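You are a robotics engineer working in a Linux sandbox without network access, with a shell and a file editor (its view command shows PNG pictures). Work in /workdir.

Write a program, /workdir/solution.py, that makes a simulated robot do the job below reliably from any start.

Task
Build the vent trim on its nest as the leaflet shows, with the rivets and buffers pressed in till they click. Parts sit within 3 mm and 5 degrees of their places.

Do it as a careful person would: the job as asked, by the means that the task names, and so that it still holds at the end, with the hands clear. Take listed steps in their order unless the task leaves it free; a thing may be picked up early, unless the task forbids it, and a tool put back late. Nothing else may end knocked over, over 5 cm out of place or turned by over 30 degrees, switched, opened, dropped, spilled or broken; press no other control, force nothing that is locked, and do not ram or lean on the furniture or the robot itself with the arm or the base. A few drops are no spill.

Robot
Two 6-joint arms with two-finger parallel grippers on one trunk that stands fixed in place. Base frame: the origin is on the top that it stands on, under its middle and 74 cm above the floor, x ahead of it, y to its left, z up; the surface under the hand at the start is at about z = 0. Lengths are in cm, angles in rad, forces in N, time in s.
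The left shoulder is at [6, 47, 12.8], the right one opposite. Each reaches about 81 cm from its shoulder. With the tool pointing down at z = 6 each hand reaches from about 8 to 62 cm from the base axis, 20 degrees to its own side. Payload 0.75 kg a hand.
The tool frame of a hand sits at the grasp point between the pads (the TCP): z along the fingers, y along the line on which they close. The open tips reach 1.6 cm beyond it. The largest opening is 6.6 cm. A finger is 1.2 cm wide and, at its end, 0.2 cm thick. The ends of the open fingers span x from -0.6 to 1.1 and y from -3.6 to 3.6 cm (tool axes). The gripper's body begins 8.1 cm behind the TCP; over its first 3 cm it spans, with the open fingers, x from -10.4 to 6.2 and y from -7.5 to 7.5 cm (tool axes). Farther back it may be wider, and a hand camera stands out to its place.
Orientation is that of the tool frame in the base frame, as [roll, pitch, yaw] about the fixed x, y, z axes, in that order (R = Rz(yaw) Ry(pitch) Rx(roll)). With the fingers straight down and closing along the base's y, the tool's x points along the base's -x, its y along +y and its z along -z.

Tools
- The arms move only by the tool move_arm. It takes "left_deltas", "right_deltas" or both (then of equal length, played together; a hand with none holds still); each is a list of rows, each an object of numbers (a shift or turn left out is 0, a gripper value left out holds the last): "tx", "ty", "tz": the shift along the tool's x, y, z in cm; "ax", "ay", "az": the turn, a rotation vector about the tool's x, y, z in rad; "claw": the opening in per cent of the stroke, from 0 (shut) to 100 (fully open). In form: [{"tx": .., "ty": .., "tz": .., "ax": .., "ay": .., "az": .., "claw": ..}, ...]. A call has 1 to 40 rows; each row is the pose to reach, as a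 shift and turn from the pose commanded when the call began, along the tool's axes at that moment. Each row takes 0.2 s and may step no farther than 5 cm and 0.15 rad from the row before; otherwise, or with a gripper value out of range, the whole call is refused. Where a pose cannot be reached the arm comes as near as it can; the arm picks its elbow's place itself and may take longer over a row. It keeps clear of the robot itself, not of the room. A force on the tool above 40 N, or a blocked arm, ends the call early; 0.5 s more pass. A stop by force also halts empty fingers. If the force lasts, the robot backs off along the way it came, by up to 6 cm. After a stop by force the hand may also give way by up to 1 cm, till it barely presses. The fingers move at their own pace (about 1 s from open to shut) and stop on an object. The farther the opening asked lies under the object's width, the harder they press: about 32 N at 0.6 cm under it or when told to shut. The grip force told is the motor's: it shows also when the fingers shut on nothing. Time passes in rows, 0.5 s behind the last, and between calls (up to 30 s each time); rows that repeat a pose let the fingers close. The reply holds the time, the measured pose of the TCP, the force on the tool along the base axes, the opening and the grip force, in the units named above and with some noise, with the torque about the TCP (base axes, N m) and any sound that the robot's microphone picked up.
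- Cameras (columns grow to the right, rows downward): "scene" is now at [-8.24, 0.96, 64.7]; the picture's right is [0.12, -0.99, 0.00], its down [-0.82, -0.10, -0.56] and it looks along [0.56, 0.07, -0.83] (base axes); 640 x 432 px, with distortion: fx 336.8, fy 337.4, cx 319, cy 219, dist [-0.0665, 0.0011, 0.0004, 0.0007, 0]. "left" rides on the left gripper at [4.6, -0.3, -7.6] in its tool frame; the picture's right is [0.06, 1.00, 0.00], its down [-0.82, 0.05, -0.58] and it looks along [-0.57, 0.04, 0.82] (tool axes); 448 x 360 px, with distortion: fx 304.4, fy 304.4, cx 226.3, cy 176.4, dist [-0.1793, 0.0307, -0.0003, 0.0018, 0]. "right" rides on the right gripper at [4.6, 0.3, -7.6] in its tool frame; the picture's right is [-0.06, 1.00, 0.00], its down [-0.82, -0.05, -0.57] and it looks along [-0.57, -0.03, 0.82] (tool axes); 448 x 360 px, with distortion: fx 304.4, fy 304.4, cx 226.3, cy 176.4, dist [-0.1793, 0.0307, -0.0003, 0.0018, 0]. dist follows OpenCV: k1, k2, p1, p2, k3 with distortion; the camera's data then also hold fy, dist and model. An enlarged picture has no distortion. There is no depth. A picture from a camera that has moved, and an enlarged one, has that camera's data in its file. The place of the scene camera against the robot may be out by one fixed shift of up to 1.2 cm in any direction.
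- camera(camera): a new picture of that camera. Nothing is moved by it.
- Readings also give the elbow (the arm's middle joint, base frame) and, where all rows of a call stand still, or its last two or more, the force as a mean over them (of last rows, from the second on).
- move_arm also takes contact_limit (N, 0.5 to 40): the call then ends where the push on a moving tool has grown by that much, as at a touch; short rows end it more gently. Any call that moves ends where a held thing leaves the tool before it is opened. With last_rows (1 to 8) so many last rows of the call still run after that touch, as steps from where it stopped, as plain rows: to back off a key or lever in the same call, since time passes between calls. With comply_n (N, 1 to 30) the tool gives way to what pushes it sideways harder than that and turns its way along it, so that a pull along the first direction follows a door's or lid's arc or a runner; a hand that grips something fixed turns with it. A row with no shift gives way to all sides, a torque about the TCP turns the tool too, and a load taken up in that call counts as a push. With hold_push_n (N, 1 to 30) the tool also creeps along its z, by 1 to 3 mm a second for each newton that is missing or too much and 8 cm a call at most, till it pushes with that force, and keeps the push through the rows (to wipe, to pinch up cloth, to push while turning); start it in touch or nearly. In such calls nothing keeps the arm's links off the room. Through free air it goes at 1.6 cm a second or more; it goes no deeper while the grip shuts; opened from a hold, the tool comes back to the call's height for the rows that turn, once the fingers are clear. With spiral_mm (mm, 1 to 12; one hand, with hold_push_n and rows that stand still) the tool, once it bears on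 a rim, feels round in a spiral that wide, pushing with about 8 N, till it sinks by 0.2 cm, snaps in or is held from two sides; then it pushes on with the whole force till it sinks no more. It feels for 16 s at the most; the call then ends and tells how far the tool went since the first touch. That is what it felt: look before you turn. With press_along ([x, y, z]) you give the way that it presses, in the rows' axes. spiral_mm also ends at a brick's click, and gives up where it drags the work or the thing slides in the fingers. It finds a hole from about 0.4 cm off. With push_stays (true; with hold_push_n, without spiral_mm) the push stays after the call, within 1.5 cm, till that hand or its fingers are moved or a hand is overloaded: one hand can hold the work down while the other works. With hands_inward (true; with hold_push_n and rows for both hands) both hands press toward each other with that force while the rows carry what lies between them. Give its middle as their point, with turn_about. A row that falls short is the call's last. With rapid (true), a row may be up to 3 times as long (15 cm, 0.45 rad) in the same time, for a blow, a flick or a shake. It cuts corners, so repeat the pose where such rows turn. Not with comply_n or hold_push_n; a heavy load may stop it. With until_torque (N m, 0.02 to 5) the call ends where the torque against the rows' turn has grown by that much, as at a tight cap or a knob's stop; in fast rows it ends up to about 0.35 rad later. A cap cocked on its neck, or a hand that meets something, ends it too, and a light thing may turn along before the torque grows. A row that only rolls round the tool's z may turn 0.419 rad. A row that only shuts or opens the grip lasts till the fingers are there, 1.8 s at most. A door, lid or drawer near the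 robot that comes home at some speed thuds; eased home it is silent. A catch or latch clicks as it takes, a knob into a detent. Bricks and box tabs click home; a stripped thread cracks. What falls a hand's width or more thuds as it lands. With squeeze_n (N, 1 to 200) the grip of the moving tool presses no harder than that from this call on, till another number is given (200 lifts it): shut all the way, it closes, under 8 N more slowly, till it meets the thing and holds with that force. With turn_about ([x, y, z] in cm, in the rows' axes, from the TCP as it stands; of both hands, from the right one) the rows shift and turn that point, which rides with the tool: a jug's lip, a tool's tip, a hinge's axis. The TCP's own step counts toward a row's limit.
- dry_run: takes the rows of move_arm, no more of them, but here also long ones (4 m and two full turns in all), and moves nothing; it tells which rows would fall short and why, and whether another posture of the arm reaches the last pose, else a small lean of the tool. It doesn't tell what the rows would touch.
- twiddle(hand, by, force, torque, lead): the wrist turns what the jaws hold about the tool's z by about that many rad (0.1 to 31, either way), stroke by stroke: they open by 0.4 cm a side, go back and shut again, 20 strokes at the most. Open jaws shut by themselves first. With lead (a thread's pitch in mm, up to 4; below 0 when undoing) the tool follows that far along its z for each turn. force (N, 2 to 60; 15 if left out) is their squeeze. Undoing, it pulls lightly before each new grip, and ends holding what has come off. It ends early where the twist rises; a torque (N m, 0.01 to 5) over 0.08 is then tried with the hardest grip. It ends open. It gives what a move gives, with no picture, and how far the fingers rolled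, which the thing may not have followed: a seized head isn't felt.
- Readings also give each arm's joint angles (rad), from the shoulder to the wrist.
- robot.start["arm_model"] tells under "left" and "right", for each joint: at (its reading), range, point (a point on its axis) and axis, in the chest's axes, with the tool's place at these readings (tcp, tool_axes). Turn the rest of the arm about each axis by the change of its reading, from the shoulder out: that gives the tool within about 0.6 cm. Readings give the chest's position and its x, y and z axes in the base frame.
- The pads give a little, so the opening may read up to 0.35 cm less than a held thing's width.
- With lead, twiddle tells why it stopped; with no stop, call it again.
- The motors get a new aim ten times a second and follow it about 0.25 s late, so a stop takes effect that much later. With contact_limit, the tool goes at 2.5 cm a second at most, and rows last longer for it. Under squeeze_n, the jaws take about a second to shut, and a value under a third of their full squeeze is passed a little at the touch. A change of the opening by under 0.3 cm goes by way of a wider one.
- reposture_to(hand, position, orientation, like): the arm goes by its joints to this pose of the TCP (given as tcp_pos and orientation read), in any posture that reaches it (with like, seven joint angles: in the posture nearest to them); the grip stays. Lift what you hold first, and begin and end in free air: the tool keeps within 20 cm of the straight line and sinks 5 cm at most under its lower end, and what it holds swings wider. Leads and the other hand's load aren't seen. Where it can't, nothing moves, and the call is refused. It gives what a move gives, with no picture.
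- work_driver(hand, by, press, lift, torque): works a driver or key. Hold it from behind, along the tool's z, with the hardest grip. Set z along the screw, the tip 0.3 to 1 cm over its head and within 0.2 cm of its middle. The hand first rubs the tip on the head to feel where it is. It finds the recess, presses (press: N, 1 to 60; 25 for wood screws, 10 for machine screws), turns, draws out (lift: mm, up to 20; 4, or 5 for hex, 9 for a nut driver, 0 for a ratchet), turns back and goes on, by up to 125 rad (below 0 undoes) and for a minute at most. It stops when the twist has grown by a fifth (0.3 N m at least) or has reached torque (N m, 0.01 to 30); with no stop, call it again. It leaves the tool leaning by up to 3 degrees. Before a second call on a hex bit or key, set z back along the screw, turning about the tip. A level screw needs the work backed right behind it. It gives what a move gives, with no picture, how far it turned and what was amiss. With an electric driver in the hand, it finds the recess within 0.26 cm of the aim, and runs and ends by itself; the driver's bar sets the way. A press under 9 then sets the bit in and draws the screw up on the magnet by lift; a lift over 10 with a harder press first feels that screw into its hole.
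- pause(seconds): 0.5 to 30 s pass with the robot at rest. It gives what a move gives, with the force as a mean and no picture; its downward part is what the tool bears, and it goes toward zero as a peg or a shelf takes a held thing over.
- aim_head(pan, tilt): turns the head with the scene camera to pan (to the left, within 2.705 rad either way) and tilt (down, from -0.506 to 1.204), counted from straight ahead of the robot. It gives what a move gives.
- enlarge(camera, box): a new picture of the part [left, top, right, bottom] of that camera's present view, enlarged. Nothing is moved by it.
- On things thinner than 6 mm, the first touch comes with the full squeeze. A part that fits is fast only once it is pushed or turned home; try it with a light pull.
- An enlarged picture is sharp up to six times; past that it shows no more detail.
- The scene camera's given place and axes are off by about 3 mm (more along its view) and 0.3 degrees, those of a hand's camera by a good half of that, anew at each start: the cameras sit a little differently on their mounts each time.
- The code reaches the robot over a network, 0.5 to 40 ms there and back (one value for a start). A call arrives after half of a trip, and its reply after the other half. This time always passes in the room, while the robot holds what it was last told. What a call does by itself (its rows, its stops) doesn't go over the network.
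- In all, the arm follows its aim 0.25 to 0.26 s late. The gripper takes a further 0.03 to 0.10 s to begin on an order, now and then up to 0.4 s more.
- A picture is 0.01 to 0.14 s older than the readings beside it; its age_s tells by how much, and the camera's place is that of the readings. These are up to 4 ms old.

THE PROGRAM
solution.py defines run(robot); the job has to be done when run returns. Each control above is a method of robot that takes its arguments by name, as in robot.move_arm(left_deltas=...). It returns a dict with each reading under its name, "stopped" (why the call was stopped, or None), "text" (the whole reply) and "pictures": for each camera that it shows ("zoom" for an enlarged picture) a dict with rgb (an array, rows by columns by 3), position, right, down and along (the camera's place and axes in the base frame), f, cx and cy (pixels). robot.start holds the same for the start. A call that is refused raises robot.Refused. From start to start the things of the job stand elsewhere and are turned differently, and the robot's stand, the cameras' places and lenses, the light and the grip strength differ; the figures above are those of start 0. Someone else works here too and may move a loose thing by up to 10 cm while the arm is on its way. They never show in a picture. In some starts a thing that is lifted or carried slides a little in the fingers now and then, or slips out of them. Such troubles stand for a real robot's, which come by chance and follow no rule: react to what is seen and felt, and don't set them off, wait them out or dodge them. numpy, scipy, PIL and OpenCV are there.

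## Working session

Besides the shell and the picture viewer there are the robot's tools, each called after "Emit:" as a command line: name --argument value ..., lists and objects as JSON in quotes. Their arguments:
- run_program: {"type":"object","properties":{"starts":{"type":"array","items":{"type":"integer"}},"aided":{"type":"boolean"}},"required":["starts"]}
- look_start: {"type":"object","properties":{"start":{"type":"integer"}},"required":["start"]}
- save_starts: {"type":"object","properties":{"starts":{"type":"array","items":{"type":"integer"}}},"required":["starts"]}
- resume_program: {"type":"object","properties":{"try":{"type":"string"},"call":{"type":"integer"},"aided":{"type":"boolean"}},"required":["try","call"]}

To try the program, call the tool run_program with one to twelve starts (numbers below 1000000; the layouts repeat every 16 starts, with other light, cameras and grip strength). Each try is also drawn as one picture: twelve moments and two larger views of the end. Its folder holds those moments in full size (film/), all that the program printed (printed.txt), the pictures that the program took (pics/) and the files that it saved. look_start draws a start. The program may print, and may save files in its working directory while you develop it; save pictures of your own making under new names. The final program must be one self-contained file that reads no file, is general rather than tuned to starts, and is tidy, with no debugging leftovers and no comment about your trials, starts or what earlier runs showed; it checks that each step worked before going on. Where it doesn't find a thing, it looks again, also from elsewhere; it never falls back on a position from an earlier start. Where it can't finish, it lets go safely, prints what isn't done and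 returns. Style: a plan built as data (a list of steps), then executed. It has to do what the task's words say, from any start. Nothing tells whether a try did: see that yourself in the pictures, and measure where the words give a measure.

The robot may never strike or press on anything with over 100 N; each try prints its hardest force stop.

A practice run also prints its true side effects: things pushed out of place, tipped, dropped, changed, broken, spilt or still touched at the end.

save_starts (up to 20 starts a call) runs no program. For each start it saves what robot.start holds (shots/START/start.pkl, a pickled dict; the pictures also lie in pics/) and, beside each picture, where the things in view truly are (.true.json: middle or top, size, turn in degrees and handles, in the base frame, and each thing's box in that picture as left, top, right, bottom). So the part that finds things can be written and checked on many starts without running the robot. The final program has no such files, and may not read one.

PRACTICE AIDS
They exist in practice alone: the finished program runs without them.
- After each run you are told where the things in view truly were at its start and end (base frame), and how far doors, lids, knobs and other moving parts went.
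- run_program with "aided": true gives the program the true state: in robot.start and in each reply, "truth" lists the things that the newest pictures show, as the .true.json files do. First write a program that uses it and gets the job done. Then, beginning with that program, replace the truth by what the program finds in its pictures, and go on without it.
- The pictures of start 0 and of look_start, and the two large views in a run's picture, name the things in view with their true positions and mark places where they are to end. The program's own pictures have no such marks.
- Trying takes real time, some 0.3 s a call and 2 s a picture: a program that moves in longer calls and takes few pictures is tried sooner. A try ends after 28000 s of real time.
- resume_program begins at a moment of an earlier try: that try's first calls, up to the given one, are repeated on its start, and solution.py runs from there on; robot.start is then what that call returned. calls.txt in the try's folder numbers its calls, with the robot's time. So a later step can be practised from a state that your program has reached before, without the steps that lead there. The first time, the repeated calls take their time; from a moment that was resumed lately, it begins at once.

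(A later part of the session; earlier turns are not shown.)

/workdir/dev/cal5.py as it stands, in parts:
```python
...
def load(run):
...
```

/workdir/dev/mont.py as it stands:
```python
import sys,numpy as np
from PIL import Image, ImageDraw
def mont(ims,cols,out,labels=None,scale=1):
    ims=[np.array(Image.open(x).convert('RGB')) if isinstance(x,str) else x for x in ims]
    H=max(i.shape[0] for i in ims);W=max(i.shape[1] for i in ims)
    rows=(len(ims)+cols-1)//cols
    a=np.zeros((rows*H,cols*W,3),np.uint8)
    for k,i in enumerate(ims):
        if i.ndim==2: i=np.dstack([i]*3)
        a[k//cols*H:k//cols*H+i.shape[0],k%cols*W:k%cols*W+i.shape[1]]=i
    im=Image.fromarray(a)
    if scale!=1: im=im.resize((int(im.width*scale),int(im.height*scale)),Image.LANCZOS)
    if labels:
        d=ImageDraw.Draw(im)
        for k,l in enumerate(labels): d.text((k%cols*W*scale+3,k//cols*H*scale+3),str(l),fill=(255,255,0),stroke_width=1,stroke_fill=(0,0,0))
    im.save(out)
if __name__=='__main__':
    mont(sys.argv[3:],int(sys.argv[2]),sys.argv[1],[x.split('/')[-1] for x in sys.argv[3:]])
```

```bash
cd /workdir/dev; cat src/k_handling.py src/l_task.py; cat debug.py snap.py p5.py mosaic.py
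```

```text
# ------------------------------------------------------------------ handling parts

GRIPPED = [0.08, 0.08, 0.05, 0.1, 0.1, 0.1]         # how a part moves as the fingers shut or open on it
SLIPPED = [0.3, 0.02, 0.3, 0.1, 0.5, 0.1]           # how it may slip between them


def confirm(cell, body, cameras, leeway, beside=None):
    """Looks for a body where it should be, and gives it up for lost if it is not there."""
    supports = cell.track(body, cameras, leeway, beside)
    if supports and max(supports) <= SEEN:
        cell.forget(body)
        raise Trouble(f"the {body.kind.name} is not where it should be")


def all_cameras(arm):
    return ["scene", arm.cell.other(arm).side, arm.side]


def nearest(pose, options):
    """The option that is turned least against a pose."""
    return options[np.trace(between(pose, options), axis1=1, axis2=2).argmax()]


def misfit(body, seat):
    """How far the body is from its seat at the worst: sideways and in height."""
    points = body.shape.corners * ([0, 0, 1] if body.kind.round else 1)
    errors = apply(body.pose(), points) - apply(nearest(body.pose(), seat @ body.kind.symmetries), points)
    return length(errors[:, :2]).max(), np.abs(errors[:, Z]).max()


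def pick(cell, move):
    arm, body, grasp = move.arm, move.body, move.grasp
    park(cell.other(arm))
    travel(arm, shift(z=HOVER) @ body.pose() @ grasp, move.width + 2 * SPARE)
    confirm(cell, body, [arm.side], RESTING)
    arm.slide(shift(z=1.8) @ body.pose() @ grasp, opening=move.width + SPARE)
    confirm(cell, body, [arm.side], RESTING)
    arm.settle(body.pose() @ grasp)
    cell.track(body, [arm.side], RESTING)
    arm.grip(0.0)
    if not move.width - 0.4 < arm.width < move.width + 0.2:
        arm.grip(move.width + SPARE)
        raise Trouble(f"the fingers have not got the {body.kind.name}")
    body.hand_to(arm)
    offset = to_twist(between(TIP, body.anchor @ grasp)) * [1, 0, 1, 0, 1, 0]       # the pads square the part
    body.anchor = TIP @ from_twist(offset) @ np.linalg.inv(grasp)
    body.loosen(GRIPPED)
    arm.held, arm.held_width = body, arm.width
    arm.slide(shift(z=HOVER) @ arm.tip())
    cell.track(body, [arm.side], SLIPPED)


def choose_pose(cell, arm, poses):
    """The handiest of some poses for the held part, and the fingertip pose that goes with it."""
    tips = poses @ between(arm.held.pose(), arm.tip())
    way = length(tips[:, :3, 3] - arm.tip()[:3, 3])
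    costs = access_costs(arm, cell.clearance(arm), arm.width, shift(z=0.15) @ tips, way / 50)
    if abs(arm.width - arm.held_width) > 0.25 or not np.isfinite(costs).any():
        raise Trouble(f"the {arm.held.kind.name} sits badly in the fingers")
    return poses[costs.argmin()], tips[costs.argmin()]


def carry(cell, arm, poses):
    """Takes the held part to above the handiest of some poses, and returns that one."""
    pose, tip = choose_pose(cell, arm, poses)
    travel(arm, shift(z=HOVER) @ tip)
    return pose


def tip_for(cell, arm, pose):
    """The fingertip pose that gives the held part this pose."""
    return choose_pose(cell, arm, pose[None])[1]


def release(cell, arm, parent, local_pose, sigma):
    """Lets the held part go, draws back, and checks that it has come to rest as expected."""
    body, arm.held = arm.held, None
    body.set(body.kind, local_pose, parent)
    body.loosen(sigma)
    arm.grip(arm.width + SPARE + 0.1)
    arm.slide(shift(z=HOVER) @ arm.tip())
    confirm(cell, body, all_cameras(arm), ASKEW, None if parent is TABLE else parent)


def put_down(cell, arm, spots):
    """Lays the held part on the bench, in the handiest of some poses."""
    body, kind = arm.held, arm.held.kind
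    spot = carry(cell, arm, spots)
    cell.track(body, [arm.side], SLIPPED)
    arm.slide(tip_for(cell, arm, shift(z=0.05) @ spot), 0.6)
    rests = (turn(Z, np.radians(np.arange(360)))[:, None] @ kind.rests).reshape(-1, 4, 4)
    rest = nearest(squared(kind, body.pose()), rests)
    release(cell, arm, TABLE, shift(*(body.pose() - rest)[:2, 3]) @ rest, RESTING)


def lay_aside(cell, arm):
    """Lays the held part on a free spot nearby, the way up that it is."""
    body, arm.held_width = arm.held, arm.width
    low = min(apply(body.pose(), body.shape.cloud)[:, Z].min(), arm.tip()[Z, 3] - 0.5)
    rest = shift(*-body.centre()[:2], -low) @ body.pose()
    put_down(cell, arm, free_spots(body.shape, rest, cell.clearance(arm)))


def take_aim(cell, arm, base):
    """Measures where the held part is against the work, from all sides."""
    view = cell.look(arm.side)
    for mark in cell.fitted:
        if mark.kind in (NEST, CARRIER, RIM, BAR) and base in (mark, mark.parent):
            cell.observe(view, mark)
    if max(cell.track(arm.held, all_cameras(arm), SLIPPED, base), default=0) <= SEEN:
        raise Trouble(f"the {arm.held.kind.name} is not to be seen in the fingers")


def seat_part(cell, arm, base, seat):
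    """Sets the held part into its seat, circling a little as it goes in."""
    body, kind = arm.held, arm.held.kind
    seat = between(base.pose(), carry(cell, arm, release_poses(kind, base.pose() @ seat)))
    take_aim(cell, arm, base)
    for attempt in range(5):
        for _ in range(3):
            above = shift(z=kind.depth + 0.4) @ base.pose() @ seat
            arm.slide(tip_for(cell, arm, above))
            take_aim(cell, arm, base)
            if misfit(body, above)[0] < 0.4:
                break
        heights = np.r_[np.linspace(kind.depth + 0.3, kind.depth - 0.35, 18), np.arange(kind.depth - 0.45, 0, -0.15), 0, 0]
        rows = np.arange(len(heights))
        circle = min(0.1 + 0.04 * attempt, 0.2) * np.interp(rows, [5, 15, 19], [0, 1, 0]) * np.exp(1.1j * rows)
        tip = tip_for(cell, arm, base.pose() @ seat)
        arm.follow(shift(circle.real, circle.imag, heights) @ tip, 2.0 * (heights == 0))
        body.loosen(GRIPPED)
        take_aim(cell, arm, base)
        if max(misfit(body, base.pose() @ seat)) < 0.35:
            arm.follow(arm.tip()[None], 0.1)
            return release(cell, arm, base, seat, GRIPPED)
        arm.slide(shift(z=kind.depth) @ arm.tip(), 0.5)
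    raise Trouble(f"the {kind.name} does not go into its seat")


def press(cell, body, base, seat):
    """Pushes a stud home with the shut fingertips."""
    crown = base.pose() @ seat @ shift(z=body.shape.high[Z])
    tips = np.concatenate([crown @ body.kind.symmetries @ turn(X, np.pi + lean) for lean in np.arange(-4, 5) / 10])
    arms = list(cell.arms.values())
    costs = np.array([access_costs(arm, cell.clearance(arm, [body, *arms]), -SPARE, tips, 4 * tips[:, Z, Y] ** 2)
                      + 0.05 * np.nan_to_num(length(arm.joints_at(tips) - arm.joints)) for arm in arms])
    if not np.isfinite(costs).any():
        raise Trouble(f"no hand can press the {body.kind.name}")
    i, j = np.unravel_index(costs.argmin(), costs.shape)
    arm, home = arms[i], between(base.pose(), tips[j])
    park(cell.other(arm))
    travel(arm, shift(z=HOVER) @ tips[j], 0.0)
    cell.track(base, [arm.side])
    confirm(cell, body, [arm.side], ASKEW)
    proud = misfit(body, base.pose() @ seat)[1]
    arm.settle(shift(z=proud + 0.4) @ base.pose() @ home)
    arm.follow(shift(z=np.linspace(proud + 0.3, 0, 8)) @ base.pose() @ home, 0.1)
    for push in (5, 10, 15, 20, 25, 30):
        arm.follow(np.array([base.pose() @ home] * 3), np.linspace(push - 3, push, 3))
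        if "click" in cell.heard:
            break
    arm.follow(shift(z=np.r_[0, 0, 0, 0.3, 1, 2, HOVER]) @ arm.tip(), push * np.r_[0.6, 0.3, np.zeros(5)])
    body.loosen([0.01, 0.01, proud, 0.05, 0.05, 0.0])
    confirm(cell, body, all_cameras(arm), ASKEW, base)
# ------------------------------------------------------------------ the job

Step = namedtuple("Step", "what kind base seat")


def over(holes_at, z):
    return [shift(x, y, z) for x, y in holes_at]


RIM_SEAT, BAR_SEAT = shift(0, -1.3, CARRIER_TOP), shift(0, 3.8, CARRIER_TOP)
PLAN = [
    Step("carrier on the nest's pins", CARRIER, NEST, shift(*(NEST_PINS - EAR_HOLES)[0], NEST_TOP)),
    *[Step("long vane in a middle pocket", LONG_VANE, CARRIER, shift(x, -1.3, POCKET_FLOOR)) for x in (-2, 2)],
    *[Step("short vane in an outer pocket", SHORT_VANE, CARRIER, shift(x, -0.8, POCKET_FLOOR)) for x in (-6, 6)],
    Step("rim on the carrier", RIM, CARRIER, RIM_SEAT),
    Step("closing bar on the carrier", BAR, CARRIER, BAR_SEAT),
    *[Step("rivet in the rim", RIVET, CARRIER, RIM_SEAT @ hole) for hole in over(RIM_HOLES, COVER_TOP)],
    *[Step("rivet in the closing bar", RIVET, CARRIER, BAR_SEAT @ hole) for hole in over(BAR_HOLES, COVER_TOP)],
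    *[Step("buffer in a tab", BUFFER, CARRIER, hole) for hole in over(TAB_HOLES, CARRIER_TOP)],
]
ATTEMPTS = 14


def occupant(cell, step):
    """The part that sits in a step's seat, if there is one; a stud may still stand proud."""
    seat = cell.known(step.base)[0].pose() @ step.seat
    for body in cell.loose(step.kind):
        sideways, height = misfit(body, seat)
        if sideways < 0.35 and height < (1.2 if step.kind.round else 0.3):
            return body
    return None


def advance(cell, step):
    """Does the next thing that a step needs; returns whether the step is done."""
    base, body = cell.known(step.base)[0], occupant(cell, step)
    if body and (not step.kind.round or "click" in cell.heard):
        cell.fitted.append(body)
        return True
    if body:
        press(cell, body, base, step.seat)
        return False
    move = plan_move(cell, seek(cell, step.kind), base.pose() @ step.seat)
    try:
        pick(cell, move)
    except Trouble:
        cell.failures.append(move.body.centre())
        raise
    cell.heard = ""
    if move.spot is None:
        seat_part(cell, move.arm, base, step.seat)
    else:
        put_down(cell, move.arm, laid(step.kind, move.spot) @ step.kind.symmetries)
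    return False


def recover(cell):
    """Gets both hands empty and off the work after a trouble."""
    for arm in cell.arms.values():
        if arm.held:
            arm.grip(0.0)
            if arm.width < 0.2:
                cell.forget(arm.held)
                arm.held = None
        if arm.tip()[Z, 3] < NEST_TOP + HOVER:
            arm.slide(shift(z=HOVER) @ arm.tip())
        if arm.held:
            lay_aside(cell, arm)


def carry_out(cell, step):
    """Works at a step until it is done; returns whether it is."""
    troubled = False
    for _ in range(ATTEMPTS):
        try:
            if troubled:
                recover(cell)
            troubled = False
            if advance(cell, step):
                return True
        except Trouble as trouble:
            print(f"{step.what}: {trouble}")
            troubled = True
    return False


def run(robot):
    cell = Cell(robot)
    survey(cell)
    for step in PLAN:
        if not carry_out(cell, step):
            break
    for arm in cell.arms.values():
        park(arm)
# ---- development logging (not part of the final program)
import pickle as _pk, time as _t, os as _os, traceback as _tb
np.set_printoptions(precision=2, suppress=True, linewidth=220)
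cv2.setNumThreads(1)
try:
    import ctypes as _ct
        for _n in ('scipy_openblas_set_num_threads64_','scipy_openblas_set_num_threads','openblas_set_num_threads'):
            try: getattr(_ct.CDLL(_l),_n)(1)
            except Exception: pass
except Exception: pass
_out=open('out.txt','w',buffering=1); _T0=_t.time(); _os.makedirs('ov',exist_ok=True)
_S=dict(call=0,clock=0,truth={},moves=[],fits=[],n=0,wait=0)
def LOG(*a): print('[%d %.0f/%.0f]'%(_S['call'],_S['clock'],_t.time()-_T0),*a,file=_out)
class _Robot:
    def __init__(s,r): s._r=r; s.start=r.start; s.Refused=r.Refused
    def __getattr__(s,n):
        f=getattr(s._r,n)
        def g(**k):
            _S['call']+=1; t=_t.time(); r=f(**k); _S['wait']+=_t.time()-t; _S['clock']=r.get('clock',_S['clock'])
            if 'truth' in r: _S['truth']=r['truth']
            for p in r.get('pictures',{}).values(): p['call']=_S['call']
            if 'left_tcp_pos' in r:
                _S['last']=r
                extra=[l for l in r['text'].split('\n') if l and not l.startswith(('clock','left_','right_','chest','head pan','left joints allow','right joints allow','truth'))]
                if extra: LOG('   TEXT',' | '.join(extra)[:400])
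            return r
        return g
def _wrap(owner,name):
    def deco(f):
        old=owner[name] if isinstance(owner,dict) else getattr(owner,name)
        new=lambda *a,**k: f(old,*a,**k)
        if isinstance(owner,dict): owner[name]=new
        else: setattr(owner,name,new)
    return deco
@_wrap(Picture,'__init__')
def _(old,s,d): old(s,d); s.call=d.get('call',0); s.data={k:v for k,v in d.items() if k!='rgb'}
def _desc(T): return '%s tilt %.1f yaw %.1f'%(T[:3,3],np.degrees(tilt_of(T)),np.degrees(heading(T[:3,2] if tilt_of(T)>.3 else T[:3,0])))
def _truth(body):
    c=apply(body.pose(),(body.shape.low+body.shape.high)/2)[0]
    ts=[t for t in _S['truth'] if t['name'].endswith(body.kind.name)]
    if not ts: return ''
    t=min(ts,key=lambda t:length(c-t['centre'])); return '| err %s tilt %s'%(c-t['centre'],t['tilt'])
@_wrap(Cell,'fit')
def _(old,s,view,body,leeway=None):
    fit,accept=old(s,view,body,leeway); cam=view.pose(); T=between(cam,body.pose()); kind=body.kind
    def save(tag):
        hid=lambda p:view.hidden(apply(cam,p),body); im=(255*(view.picture.rgb/255)**.6).astype('u1')
        for P,col in ((T,(255,0,255)),(T@from_twist(fit.twist),(0,255,0))):
            c=Contour(view.picture,kind.shape,P,hid); u=np.rint(c.pixels).astype(int); im[u[:,1],u[:,0]]=col
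        cv2.putText(im,'%d %s %s %.2f %s'%(view.picture.call,view.camera,kind.name,fit.support,tag),(3,im.shape[0]-6),0,.5,(255,255,0),1)
        cv2.imwrite('ov/%04d_%s_%s%s.jpg'%(view.picture.call,view.camera,kind.name.split()[-1],tag),im[...,::-1],[1,92])
    _S['lastfit']=save
    def acc():
        save(''); before=body.pose(); accept()
        _S['fits'].append(dict(call=view.picture.call,cam=view.camera,data=view.picture.data,kind=kind.name,T=T,fit=tuple(fit),W=body.pose(),C=view.pose(),arms={h:(a.pose(),a.width) for h,a in s.arms.items()},others=[(b.kind.name,b.pose()) for b in s.bodies if b is not body]))
        LOG('   see %s %s%d sup %.2f seen %.0f chi %.1f%s'%(view.camera[0],kind.name,body.index[0]//6-8,fit.support,fit.seen,fit.surprise,'' if leeway is None else ' LOOSE'),'d',before[:3,:3]@fit.twist[:3],_desc(body.pose()),_truth(body))
    return fit,acc
@_wrap(Cell,'observe')
def _(old,s,view,body,*a,**k):
    fit=old(s,view,body,*a,**k)
    if fit.support<=SEEN and fit.seen: _S['lastfit']('_MISS'); LOG('   MISS',view.camera,body.kind.name,'sup %.2f seen %.0f'%(fit.support,fit.seen),_truth(body))
    return fit
@_wrap(Arm,'follow')
def _(old,s,tips,*a,**k):
    q0=s.joints
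    try: old(s,tips,*a,**k)
    finally:
        _S['moves'].append(dict(call=_S['call'],side=s.side,q0=q0,q=s.joints,want=s.joints_at(tips[-1]),cmd=s.command,friction=s.friction,sag=s.sag,a=a,k=k,held=s.held and s.held.kind.name))
        LOG('  move',s.side[0],len(tips),'to',tips[-1][:3,3],'lean %.0f'%np.degrees(lean_of(tips[-1])),'miss',s.tip()[:3,3]-tips[-1][:3,3],'%.1f mrad'%(1e3*length(to_twist(between(s.tip(),tips[-1]))[3:])),'F',np.array(_S['last'][s.side+'_contact_force']),'w',s.width)
@_wrap(Arm,'grip')
def _(old,s,*a,**k): old(s,*a,**k); LOG('  grip',s.side[0],a,'w',s.width,'F',_S['last'][s.side+'_grip_force'])
@_wrap(Trouble,'__init__')
def _(old,s,*a): old(s,*a); LOG('TROUBLE',*a)
@_wrap(globals(),'identify')
def _(old,cell,camera,patch,*a):
    n=len(cell.bodies); old(cell,camera,patch,*a)
    LOG('  patch',patch.points.mean(0)[:2],'size %.1f w %.1f'%(patch.size,patch.weight),[b.kind.name for b in cell.bodies[n:]])
for _n in ('pick','put_down','seat_part','press','recover','lay_aside','release','calibrate','park'):
    @_wrap(globals(),_n)
    def _(old,*a,_n=_n,**k):
        if _n!='park': LOG('==',_n)
        return old(*a,**k)
@_wrap(globals(),'misfit')
def _(old,b,s):
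    r=old(b,s)
    if r[0]<2: LOG('  misfit %s %.2f %.2f'%(b.kind.name,*r))
    return r
@_wrap(globals(),'plan_move')
def _(old,*a):
    m=old(*a); g=m.body.pose()@m.grasp
    LOG('== plan %s cost %.1f %s w %.1f lean %.0f at'%(m.body.kind.name,m.cost,m.arm.side,m.width,np.degrees(lean_of(g))),_desc(m.body.pose()),'' if m.spot is None else 'VIA '+_desc(m.spot)); return m
@_wrap(globals(),'advance')
def _(old,cell,step):
    LOG('=====',step.what); _os.makedirs('snap',exist_ok=True); save_cell(cell,'snap/%d.pkl'%_S['call']); return old(cell,step)
@_wrap(globals(),'run')
def _(old,robot):
    try: old(_Robot(robot))
    except BaseException: LOG(_tb.format_exc()); print("CRASH",_tb.format_exc()[-400:])
    finally: LOG('END wait %.0f'%_S['wait']); _pk.dump({k:_S[k] for k in ('moves','fits')},open('dbg.pkl','wb'))
import pickle as _pk
def save_cell(cell,path):
    names={id(v):n for n,v in globals().items() if isinstance(v,(Kind,Frame)) and n.isupper() or n in('Cell','Arm','Body','Belief','Picture')}
    names.update({id(v.shape):n+'.shape' for n,v in globals().items() if isinstance(v,Kind) and n.isupper()}); names[id(cell.robot)]='robot'
    class P(_pk.Pickler):
        def persistent_id(s,o): return names.get(id(o))
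    with open(path,'wb') as f: P(f).dump(cell)
def load_cell(path,robot=None):
    class U(_pk.Unpickler):
        def persistent_load(s,n): return robot if n=='robot' else eval(n)
    return U(open(path,'rb')).load()
def scan(cell,camera):
    view=cell.look('scene')
    for t in list(_S['truth']):
        k=next((k for k in LARGE+SMALL if t['name'].endswith(k.name)),None)
        if k is None or not missing(cell,[k]): continue
        T=turn(Z,np.radians(t['yaw']-(90 if k.round else 0)))@resting(k.shape,np.radians(t['tilt'] if k.round else 0))
        mid=(k.shape.low+k.shape.high)/2; T=shift(*(t['centre'][:2]-apply(T,mid)[0][:2]))@T
        if any(length(apply(b.pose(),mid)[0]-t['centre'])<1.5 for b in cell.known(k)): continue
        v=cell.look('scene',apply(T,k.shape.corners),2.5)
        G=[(k,T)]+([(k,p) for _,p in sweep(v.picture,v.pose(),k,resting(k.shape,np.radians(t['tilt'])),np.r_[t['centre'][:2],0],1.5,3)] if k.round else [])
        if not adopt(cell,v,G):
            LOG('not adopted',k.name,t); b=Body(cell.belief); b.set(k,T); b.loosen(RESTING); cell.bodies.append(b)
def seek(cell,kind):
    if not cell.loose(kind):
        for a in cell.arms.values(): park(a)
        scan(cell,'scene')
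    if not cell.loose(kind): raise Trouble('none seen')
    return cell.loose(kind)
_survey0=survey
def survey(cell): _survey0(cell); mosaic(cell.robot)
def mosaic(robot):
    st={k:v for k,v in _S['last'].items()}
    r=robot.camera(camera='scene'); pics=[r['pictures']['scene']]
    for i,j in product(range(6),repeat=2):
        x,y=round(i*(640-112)/5),round(j*(432-76)/5); pics.append(robot.enlarge(camera='scene',box=[x,y,x+112,y+76])['pictures']['zoom'])
    _pk.dump(dict(state=st,start=robot.start,pics=pics,truth=r['truth']),open('mosaic.pkl','wb'))
```

View /workdir/start0/pics/000_scene.png

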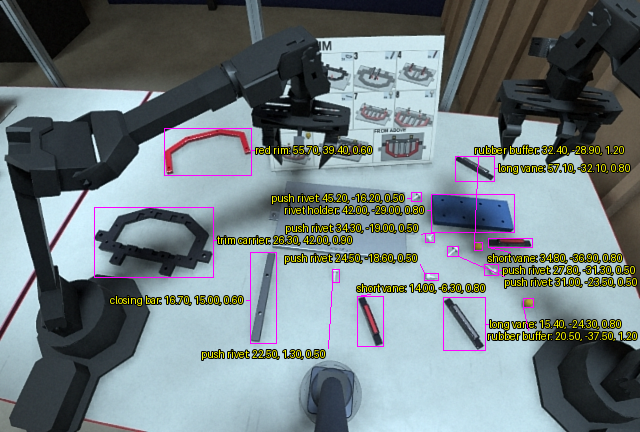

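```bash
cd /workdir/dev; cat ed.py lib.py show.py offscan.py mock.py; ls ../runs; du -sh ../runs; df -h /workdir | tail -1
```

```text
def rep(f,*pairs):
    p='/workdir/dev/'+(f if '.py' in f else __import__('glob').glob('/workdir/dev/src/%s_*.py'%f)[0][13:]); s=open(p).read()
    for a,b in zip(pairs[::2],pairs[1::2]):
        if isinstance(a,tuple):
            i=s.index(a[0]); j=s.index(a[1],i+1) if a[1] else len(s); s=s[:i]+b+s[j:]
        else:
            assert s.count(a)==1,(s.count(a),a); s=s.replace(a,b)
    open(p,'w').write(s)
import sys,glob,pickle,time,json
sys.path.insert(0,'/workdir/dev')
for _f in sorted(glob.glob('/workdir/dev/src/*.py')): exec(compile(open(_f).read(),_f,'exec'))
from mont import mont
np.set_printoptions(precision=3,suppress=True,linewidth=200)
def draw(pic,cons,k=1,g=.7):
    im=(255*(pic.rgb/255)**g).astype('u1'); im=cv2.resize(im,None,fx=k,fy=k,interpolation=cv2.INTER_CUBIC)
    for c,col in cons:
        for (u,v),w in zip((c.pixels+.5)*k-.5,c.weight):
            u,v=int(round(u)),int(round(v))
            im[v:v+1+(k>1),u:u+1+(k>1)]=col if w==1 else (0,200,255)
    return im
def log(run): return pickle.load(open('/workdir/runs/%s/log.pkl'%run,'rb'))
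def read_pose(r,h):
    a=r[h+'_orientation']; return shift(*r[h+'_tcp_pos'])@turn(Z,a[2])@turn(Y,a[1])@turn(X,a[0])
KINDS={k.name:k for k in (NEST,LEAFLET,HOLDER,CARRIER,RIM,BAR,LONG_VANE,SHORT_VANE,RIVET,BUFFER)}
@lru_cache(64)
def picfiles(run):
    d='/workdir/runs/%s/'%run; calls=[int(l.split()[0]) for l in open(d+'calls.txt') if l.split()[-1] in('camera','enlarge')]
    fs=sorted((f for f in glob.glob(d+'pics/*.png') if not f.split('/')[-1].startswith('000_')),key=lambda f:int(f.split('/')[-1].split('_')[0]))
    return dict(zip(calls,fs))
def rawpic(run,call): return cv2.imread(picfiles(run)[call])[...,::-1]
def fits(run): return pickle.load(open('/workdir/runs/%s/dbg.pkl'%run,'rb'))['fits']
def gam(im,g=.6): return (255*(im/255)**g).astype('u1')
class _NS: pass
def fake_hidden(f):
    cell=_NS(); cell.bodies=[]; cell.arms={}
    for n,P in f['others']:
        b=_NS(); b.shape=KINDS[n].shape; b.kind=KINDS[n]; b.pose=lambda P=P:P; cell.bodies.append(b)
    for h,(P,w) in f['arms'].items():
        a=Arm.__new__(Arm); a.side=h; a.pose=lambda P=P:P; a.width=w; a.joints=np.nan_to_num(joints_for(h,P)); cell.arms[h]=a
    v=View.__new__(View); v.cell=cell; v.arm=cell.arms.get(f['cam']); v.pose=lambda:f['C']
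    return lambda p:v.hidden(apply(f['C'],p))
def observations(runs,names,sig=(.1,.1,.1,.02,.02,.02)):
    O=[]
    for r in runs:
        for f in fits(r):
            if f['kind'] in names:
                O.append(dict(pic=Picture(dict(f['data'],rgb=rawpic(r,f['call']))),pose=between(f['C'],f['W']),S=np.diag(np.square(sig)),hidden=fake_hidden(f),arg=f['kind'],f=f,run=r))
    return O
exec(open('/workdir/dev/snap.py').read())
# show.py run cols scale calls...   (raw pictures; prefix o for overlays)
from lib import *
run,cols,sc=sys.argv[1],int(sys.argv[2]),float(sys.argv[3]); ims=[];L=[]
for c in sys.argv[4:]:
    if c[0]=='o':
        for f in sorted(glob.glob('/workdir/runs/%s/ov/%04d_*'%(run,int(c[1:])))): ims.append(f); L.append(c)
    else: ims.append(gam(rawpic(run,int(c)))); L.append(c)
mont(ims,cols,'/tmp/a.png',L,sc)
from lib import *
cv2.setNumThreads(1)
class Rob:
    def __init__(s,run):
        M=s.M=pickle.load(open('/workdir/runs/%s/mosaic.pkl'%run,'rb')); s.start=M['start']; s.full=M['pics'][0]; s.P=Picture(s.full); s.f=1900.; s.c=np.array([2100,1450])
        s.can=np.zeros((2900,4200,3),np.uint8)
        for p in M['pics'][1:]:
            k=s.f/p['f']; A=np.array([[k,0,s.c[0]-k*p['cx']],[0,k,s.c[1]-k*p['cy']]]); cv2.warpAffine(np.asarray(p['rgb']),A,(4200,2900),s.can,cv2.INTER_CUBIC,cv2.BORDER_TRANSPARENT)
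        s.grain=np.median([Picture(p).grain for p in M['pics'][1::5]]); s.n=0
    def camera(s,camera): return dict(pictures=dict(scene=s.full))
    def enlarge(s,camera,box):
        s.n+=1; r=s.P.rays([((box[0]+box[2])/2,(box[1]+box[3])/2),(box[0],(box[1]+box[3])/2),(box[2],(box[1]+box[3])/2)])[:,:2]; f=640/(r[2,0]-r[1,0]); c=np.array([320,217])-f*r[0]; k=s.f/f
        m=int(np.ceil(k)); A=np.array([[k/m,0,s.c[0]-k*c[0]-k*(m-1)/2/m],[0,k/m,s.c[1]-k*c[1]-k*(m-1)/2/m]])
        im=cv2.resize(cv2.warpAffine(s.can,A,(640*m,435*m),flags=cv2.INTER_CUBIC|cv2.WARP_INVERSE_MAP),(640,435),interpolation=cv2.INTER_AREA).astype('f4')
        if k>1.3: im=cv2.GaussianBlur(im,(0,0),.6)+np.random.default_rng(s.n).normal(size=im.shape)*(s.grain-.15)*4
        return dict(pictures=dict(zoom=dict(s.M['pics'][1],rgb=im.clip(0,255),f=f,cx=c[0],cy=c[1])))
def centre(b): return apply(b.pose(),(b.shape.low+b.shape.high)/2)[0]
if __name__=='__main__':
  ims=[];L=[]
  for run in sys.argv[2:]:
    R=Rob(run); cell=Cell(R); cell.note(R.M['state']); t=time.time()
    find_large(cell,cell.look('scene'),NEST); cell.track(cell.known(NEST)[0],['scene']); find_leaflet(cell,cell.look('scene')); t1=time.time()
    scan(cell,'scene'); s=''; TR=list(R.M['truth'])
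    for b in cell.bodies:
        m=[x for x in TR if x['name'].endswith(b.kind.name) and length((centre(b)-x['centre'])[:2])<2.2]
        ok=bool(m) or b.kind in(NEST,LEAFLET,HOLDER)
        if m: TR.remove(m[0])
        bad=m and b.kind is not LEAFLET and abs(np.degrees(tilt_of(b.pose()))-m[0]['tilt'])>3
        s+=' %s%.0f'%(b.kind.name[:3],100*b.support)+('' if ok else '(FALSE %s)'%centre(b)[:2].round())+('(tilt %.0f/%d)'%(np.degrees(tilt_of(b.pose())),m[0]['tilt']) if bad else '')
        if not ok or bad or b.support<.72 and b.kind is not LEAFLET:
            v=cell.look('scene',apply(b.pose(),b.shape.corners)); c=Contour(v.picture,b.shape,between(v.pose(),b.pose())); c.pixels=c.pixels[::2]; ims.append(draw(v.picture,[(c,(0,255,0))])[137:297,220:420]); L.append('%s %s %.2f %s'%(run[-2:],b.kind.name,b.support,'' if ok else 'FALSE'))
    for x in TR:
        if x['name']!='leaflet': v=cell.look('scene',np.array([x['centre']])); ims.append(draw(v.picture,[])[137:297,220:420]); L.append(run[-2:]+' MISSED '+x['name'])
    print(run,s,'MISSED',[(x['name'],x['centre']) for x in TR],'t %.0f+%.0f'%(t1-t,time.time()-t1),'pics',R.n,flush=True)
    pickle.dump([(b.kind.name,b.pose()) for b in cell.bodies],open('/workdir/runs/%s/bodies.pkl'%run,'wb'))
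  if ims: mont(ims,5,sys.argv[1],L,1.5)
exec(open('/workdir/dev/lib.py').read())
class R:
    def __init__(s,i): s.start=pickle.load(open('/workdir/shots/%d/start.pkl'%i,'rb')); s.rows=0
def follow(s,tips,pushes=0,opening=None):
    s.joints=s.joints_at(tips[-1]); s.cell.robot.rows+=len(tips)
    if np.isnan(s.joints).any(): raise Trouble('nan')
    if opening is not None: s.width=opening
    if np.max(pushes)>4: s.cell.heard+='click'
Arm.follow=follow
G={}
def grip(s,o): s.width=o or G['m'].width
Arm.grip=grip
Cell.track=lambda *a,**k:[1]
take_aim=lambda *a:0
def seek(cell,kind): return cell.loose(kind)
_pm=plan_move
def plan_move(*a):
    m=G['m']=_pm(*a); G['s']+='%s%.0f%s'%(m.arm.side[0].upper(),np.degrees(lean_of(m.body.pose()@m.grasp)),'' if m.width==m.body.kind.grips[0].width else '(w%.1f)'%m.width)+'/%.1f'%m.cost; return m
LF={0:(3,17,0),1:(2,15,-.08),2:(0,19.4,0),3:(0,18,-.1),4:(0,21,0),5:(-4,15,.03),6:(-2,21,0),7:(1,21,0),8:(0,20,.05),9:(-4,19,0),10:(-3,21,0),11:(0,18,0),12:(0,17,0),13:(1,17,-.12),14:(1,21,0),15:(-3,19,0)}
NP={1:(37,-4),3:(37,-4),8:(37,-9)}
def make(i):
    cell=Cell(R(i)); TR=json.load(open('/workdir/shots/%d/pics/000_scene.true.json'%i))['things']
    def add(k,T): b=Body(cell.belief); b.set(k,T); cell.bodies.append(b); return b
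    for t in TR:
        k=next(v for n,v in KINDS.items() if t['name'].endswith(n)); T=turn(Z,np.radians(t['yaw']-(90 if k.round else 0)))@resting(k.shape,np.radians(t['tilt'] if k.round else 0))
        c=apply(T,(k.shape.low+k.shape.high)/2)[0]; add(k,shift(*(t['centre'][:2]-c[:2]))@T)
    N=cell.known(HOLDER)[0].pose()@shift(-30,-5) if i not in NP else shift(*NP[i])@turn(Z,-np.pi/2)
    cell.fitted.append(add(NEST,N)); add(LEAFLET,N@shift(*LF[i][:2])@turn(Z,LF[i][2])); return cell
if __name__=='__main__':
  for i in sys.argv[1:]:
    if i.isdigit(): cell=make(int(i))
    else: cell=load_cell(i,R(0))
    t0=time.time(); G['s']=''
    for a in cell.arms.values(): park(a)
    for st in PLAN[len(cell.fitted)-1:]:
        if not cell.loose(st.kind): G['s']+=' -'; continue
        G['s']+=' '+st.kind.name[:2]
        try:
            for _ in range(6):
                if advance(cell,st): break
            else: raise Trouble('loop')
        except Trouble as e:
            b=next((a.held for a in cell.arms.values() if a.held),cell.loose(st.kind)[0])
            G['s']+='[%s @%s]'%(e,b.pose()[:2,3].round()); b.set(b.kind,st.seat,cell.known(st.base)[0]); cell.fitted.append(b)
            for a in cell.arms.values(): a.held=None
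    print(i,G['s'],'rows',cell.robot.rows,'%.0fs'%(time.time()-t0),flush=True)
002_start1
003_start2
004_start2
005_start13
005_start14
005_start18
005_start2
006_start0
006_start9
007_start2
008_start2
009_start0
009_start7
010_start0
011_start32
012_start33
012_start34
013_start35
014_start36
014_start37
015_start36
015_start37
016_start38
016_start39
016_start40
016_start41
1.9G	../runs
/dev/vda        252G  3.3G   78G   5% /
```

```bash
cd /workdir/dev; export OMP_NUM_THREADS=1 OPENBLAS_NUM_THREADS=1; cat > /tmp/s.py <<'E'
import sys; sys.path.insert(0,'/workdir/dev')
from lib import *
for r in ('016_start38','016_start39'):
    M=pickle.load(open('/workdir/runs/%s/dbg.pkl'%r,'rb'))['moves']
    for side in ('left','right'):
        m=[x for x in M if x['side']==side]
        for x in m[::max(1,len(m)//7)]: print(r[-2:],side[0],x['call'],(x['sag']*1e3).round(0),(x['friction']*1e3).round(0),x['q'].round(1))
E
python3 /tmp/s.py; grep -m2 "out of reach" ../runs/016_start40/out.txt | cut -c1-400; python3 -c "
import pickle;s=pickle.load(open('/workdir/shots/0/start.pkl','rb'));print({k:v for k,v in s.items() if k.startswith('left')}, {k:v for k,v in s['pictures']['left'].items() if k!='rgb'})"
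```

```text
38 l 3 [-1.  1. -1.  1.  1. -1.] [5. 3. 6. 1. 2. 4.] [ 0.3 -0.5  2.  -0.3  1.7  1.6]
38 l 39 [-1. -0.  3.  1. -1.  1.] [5. 3. 7. 2. 2. 5.] [-0.5  0.   2.  -0.4  0.8  1.9]
38 l 108 [ 0. -1.  1. -1. -0.  0.] [5. 3. 7. 2. 3. 5.] [-0.9  0.8  1.  -0.1  1.3 -2.5]
38 l 219 [ 0. -0. -0.  0.  0. -1.] [5. 3. 7. 2. 2. 6.] [-1.6  0.9  0.8  0.1  1.4 -1.5]
38 l 245 [ 1.  0.  0. -1.  0. -0.] [5. 2. 8. 3. 2. 6.] [ 0.2 -0.5  2.  -0.2  1.7  1.5]
38 l 286 [ 1.  1. -2. -0.  0. -0.] [5. 3. 8. 2. 2. 6.] [-1.1  0.6  1.2 -0.   1.3  0.4]
38 l 314 [ 1.  3. -3. -0.  2.  1.] [5. 3. 8. 2. 2. 6.] [-1.   0.6  1.2 -0.1  1.3  0.4]
38 l 333 [ 0.  1. -3. -1.  3.  0.] [5. 3. 8. 2. 3. 5.] [-0.9  0.8  1.  -0.1  1.3 -2.5]
38 r 5 [ 1.  1. -1. -1.  1.  1.] [5. 3. 6. 1. 2. 4.] [-0.2 -0.5  2.   0.3  1.7 -1.6]
38 r 178 [ 0. -0.  2.  1.  0. -2.] [4. 3. 7. 2. 1. 4.] [ 1.   0.7  1.  -0.1  1.3 -2. ]
38 r 369 [-1. -1.  0. -0.  0.  0.] [5. 3. 7. 1. 3. 4.] [ 0.5  0.5  1.8  1.3  1.  -2.2]
38 r 417 [ 0.  1.  0. -0.  3.  1.] [5. 3. 6. 1. 3. 4.] [ 0.8  0.6  1.3  0.   1.2 -2. ]
38 r 455 [ 0.  0. -0.  0.  3.  1.] [5. 3. 6. 2. 3. 4.] [ 0.8  0.6  1.2  0.   1.3 -2. ]
38 r 498 [-0. -0.  1.  1.  3. -1.] [6. 3. 6. 2. 1. 4.] [ 0.8  0.6  1.3  0.   1.2 -2. ]
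38 r 536 [-1.  1. -1.  1.  3. -2.] [6. 3. 6. 2. 1. 4.] [ 0.8  0.6  1.2  0.   1.3 -2. ]
38 r 579 [-1. -0. -3.  3.  5. -3.] [6. 3. 8. 2. 2. 5.] [ 0.8  0.6  1.3  0.   1.2 -2. ]
39 l 3 [-1.  1. -1.  1.  1. -1.] [5. 3. 6. 1. 2. 4.] [ 0.3 -0.5  2.  -0.3  1.7  1.6]
39 l 209 [ 1.  2.  0. -1. -3. -0.] [6. 3. 5. 1. 1. 6.] [-1.5  0.7  1.2 -0.1  1.2  0.2]
39 l 308 [-2.  0.  3. -1. -3. -3.] [5. 3. 5. 2. 2. 5.] [-0.9  0.6  1.3 -0.1  1.3  2.2]
39 l 427 [-2. -0.  4.  0. -1. -2.] [5. 3. 8. 2. 2. 5.] [-0.9  0.8  0.8 -0.1  1.4  1.7]
39 l 482 [-3. -3. 13. -1. -9. -1.] [5. 2. 8. 1. 4. 5.] [-0.9  0.8  0.8 -0.1  1.4  1.7]
39 l 532 [ -3.  -3.  14.  -1. -11.  -2.] [4. 1. 7. 1. 3. 5.] [-0.9  0.8  0.9 -0.1  1.4  1.7]
39 l 582 [ -4.  -5.  18.  -0. -14.  -4.] [4. 1. 5. 1. 4. 4.] [-0.9  0.8  0.9 -0.1  1.4  1.7]
39 l 627 [ -4.  -7.  22.  -1. -16.  -2.] [4. 0. 5. 2. 4. 5.] [-0.9  0.8  0.8 -0.1  1.5  1.7]
39 r 5 [ 1.  1. -1. -1.  1.  1.] [5. 2. 6. 1. 2. 4.] [ 0.3 -0.5  2.   0.2  1.5 -1.1]
39 r 49 [ 0. -1.  2. -2.  1.  2.] [4. 2. 5. 2. 2. 4.] [ 1.  -0.   2.1 -0.4  0.8  1.8]
39 r 127 [-1. -1.  3.  0.  0.  0.] [5. 2. 5. 2. 1. 5.] [0.9 0.2 2.  0.  1.  0. ]
39 r 138 [-1. -0.  2.  1. -0. -0.] [5. 3. 6. 3. 2. 5.] [ 1.3  0.6  1.2 -0.   1.2 -2.3]
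39 r 182 [ 0.  1.  0. -0.  1. -0.] [5. 3. 6. 2. 2. 5.] [0.6 0.3 1.9 0.1 1.5 0.1]
39 r 198 [ 1.  2. -2. -1.  2. -1.] [5. 3. 7. 2. 2. 5.] [ 1.3  1.   0.6 -0.6  1.4 -1.8]
39 r 396 [-0.  1. -1. -1.  0. -2.] [4. 3. 7. 2. 1. 6.] [ 1.4  0.3  1.8 -0.1  1.2 -0.5]
39 r 411 [ 0. -0. -0. -0. -1. -1.] [4. 3. 6. 2. 1. 6.] [ 1.2  0.6  1.6 -1.5  0.8  2.1]
[93 125/139]    TEXT left hand out of reach, approached as far as the arm can: row 14 (row 14: the arm would meet the robot's body; short by 1.5 cm and 0.105 rad)
{'left_tcp_pos': [34.08, 8.97, 21.66], 'left_orientation': [3.124, -0.012, 3.135], 'left_contact_force': [0.8, -0.3, -0.4], 'left_ft_torque': [0.03, 0.05, -0.01], 'left_width': 6.61, 'left_grip_force': 0.0, 'left_joint angles': [0.935, 0.431, 0.0, 1.004, 0.0, 1.728, 0.929], 'left_elbow': [16.7, 32.5, 37.58]} {'position': array([29.42,  8.71, 29.38]), 'right': array([-0.054 ,  0.9983,  0.0195]), 'down': array([0.8246, 0.0336, 0.5648]), 'along': array([ 0.5632,  0.0465, -0.8251]), 'f': 304.4, 'cx': 226.3, 'cy': 176.4, 'fy': 304.4, 'dist': array([-0.1793,  0.0307, -0.0003,  0.0018,  0.    ]), 'model': 'radial', 'age_s': 0.042}
```

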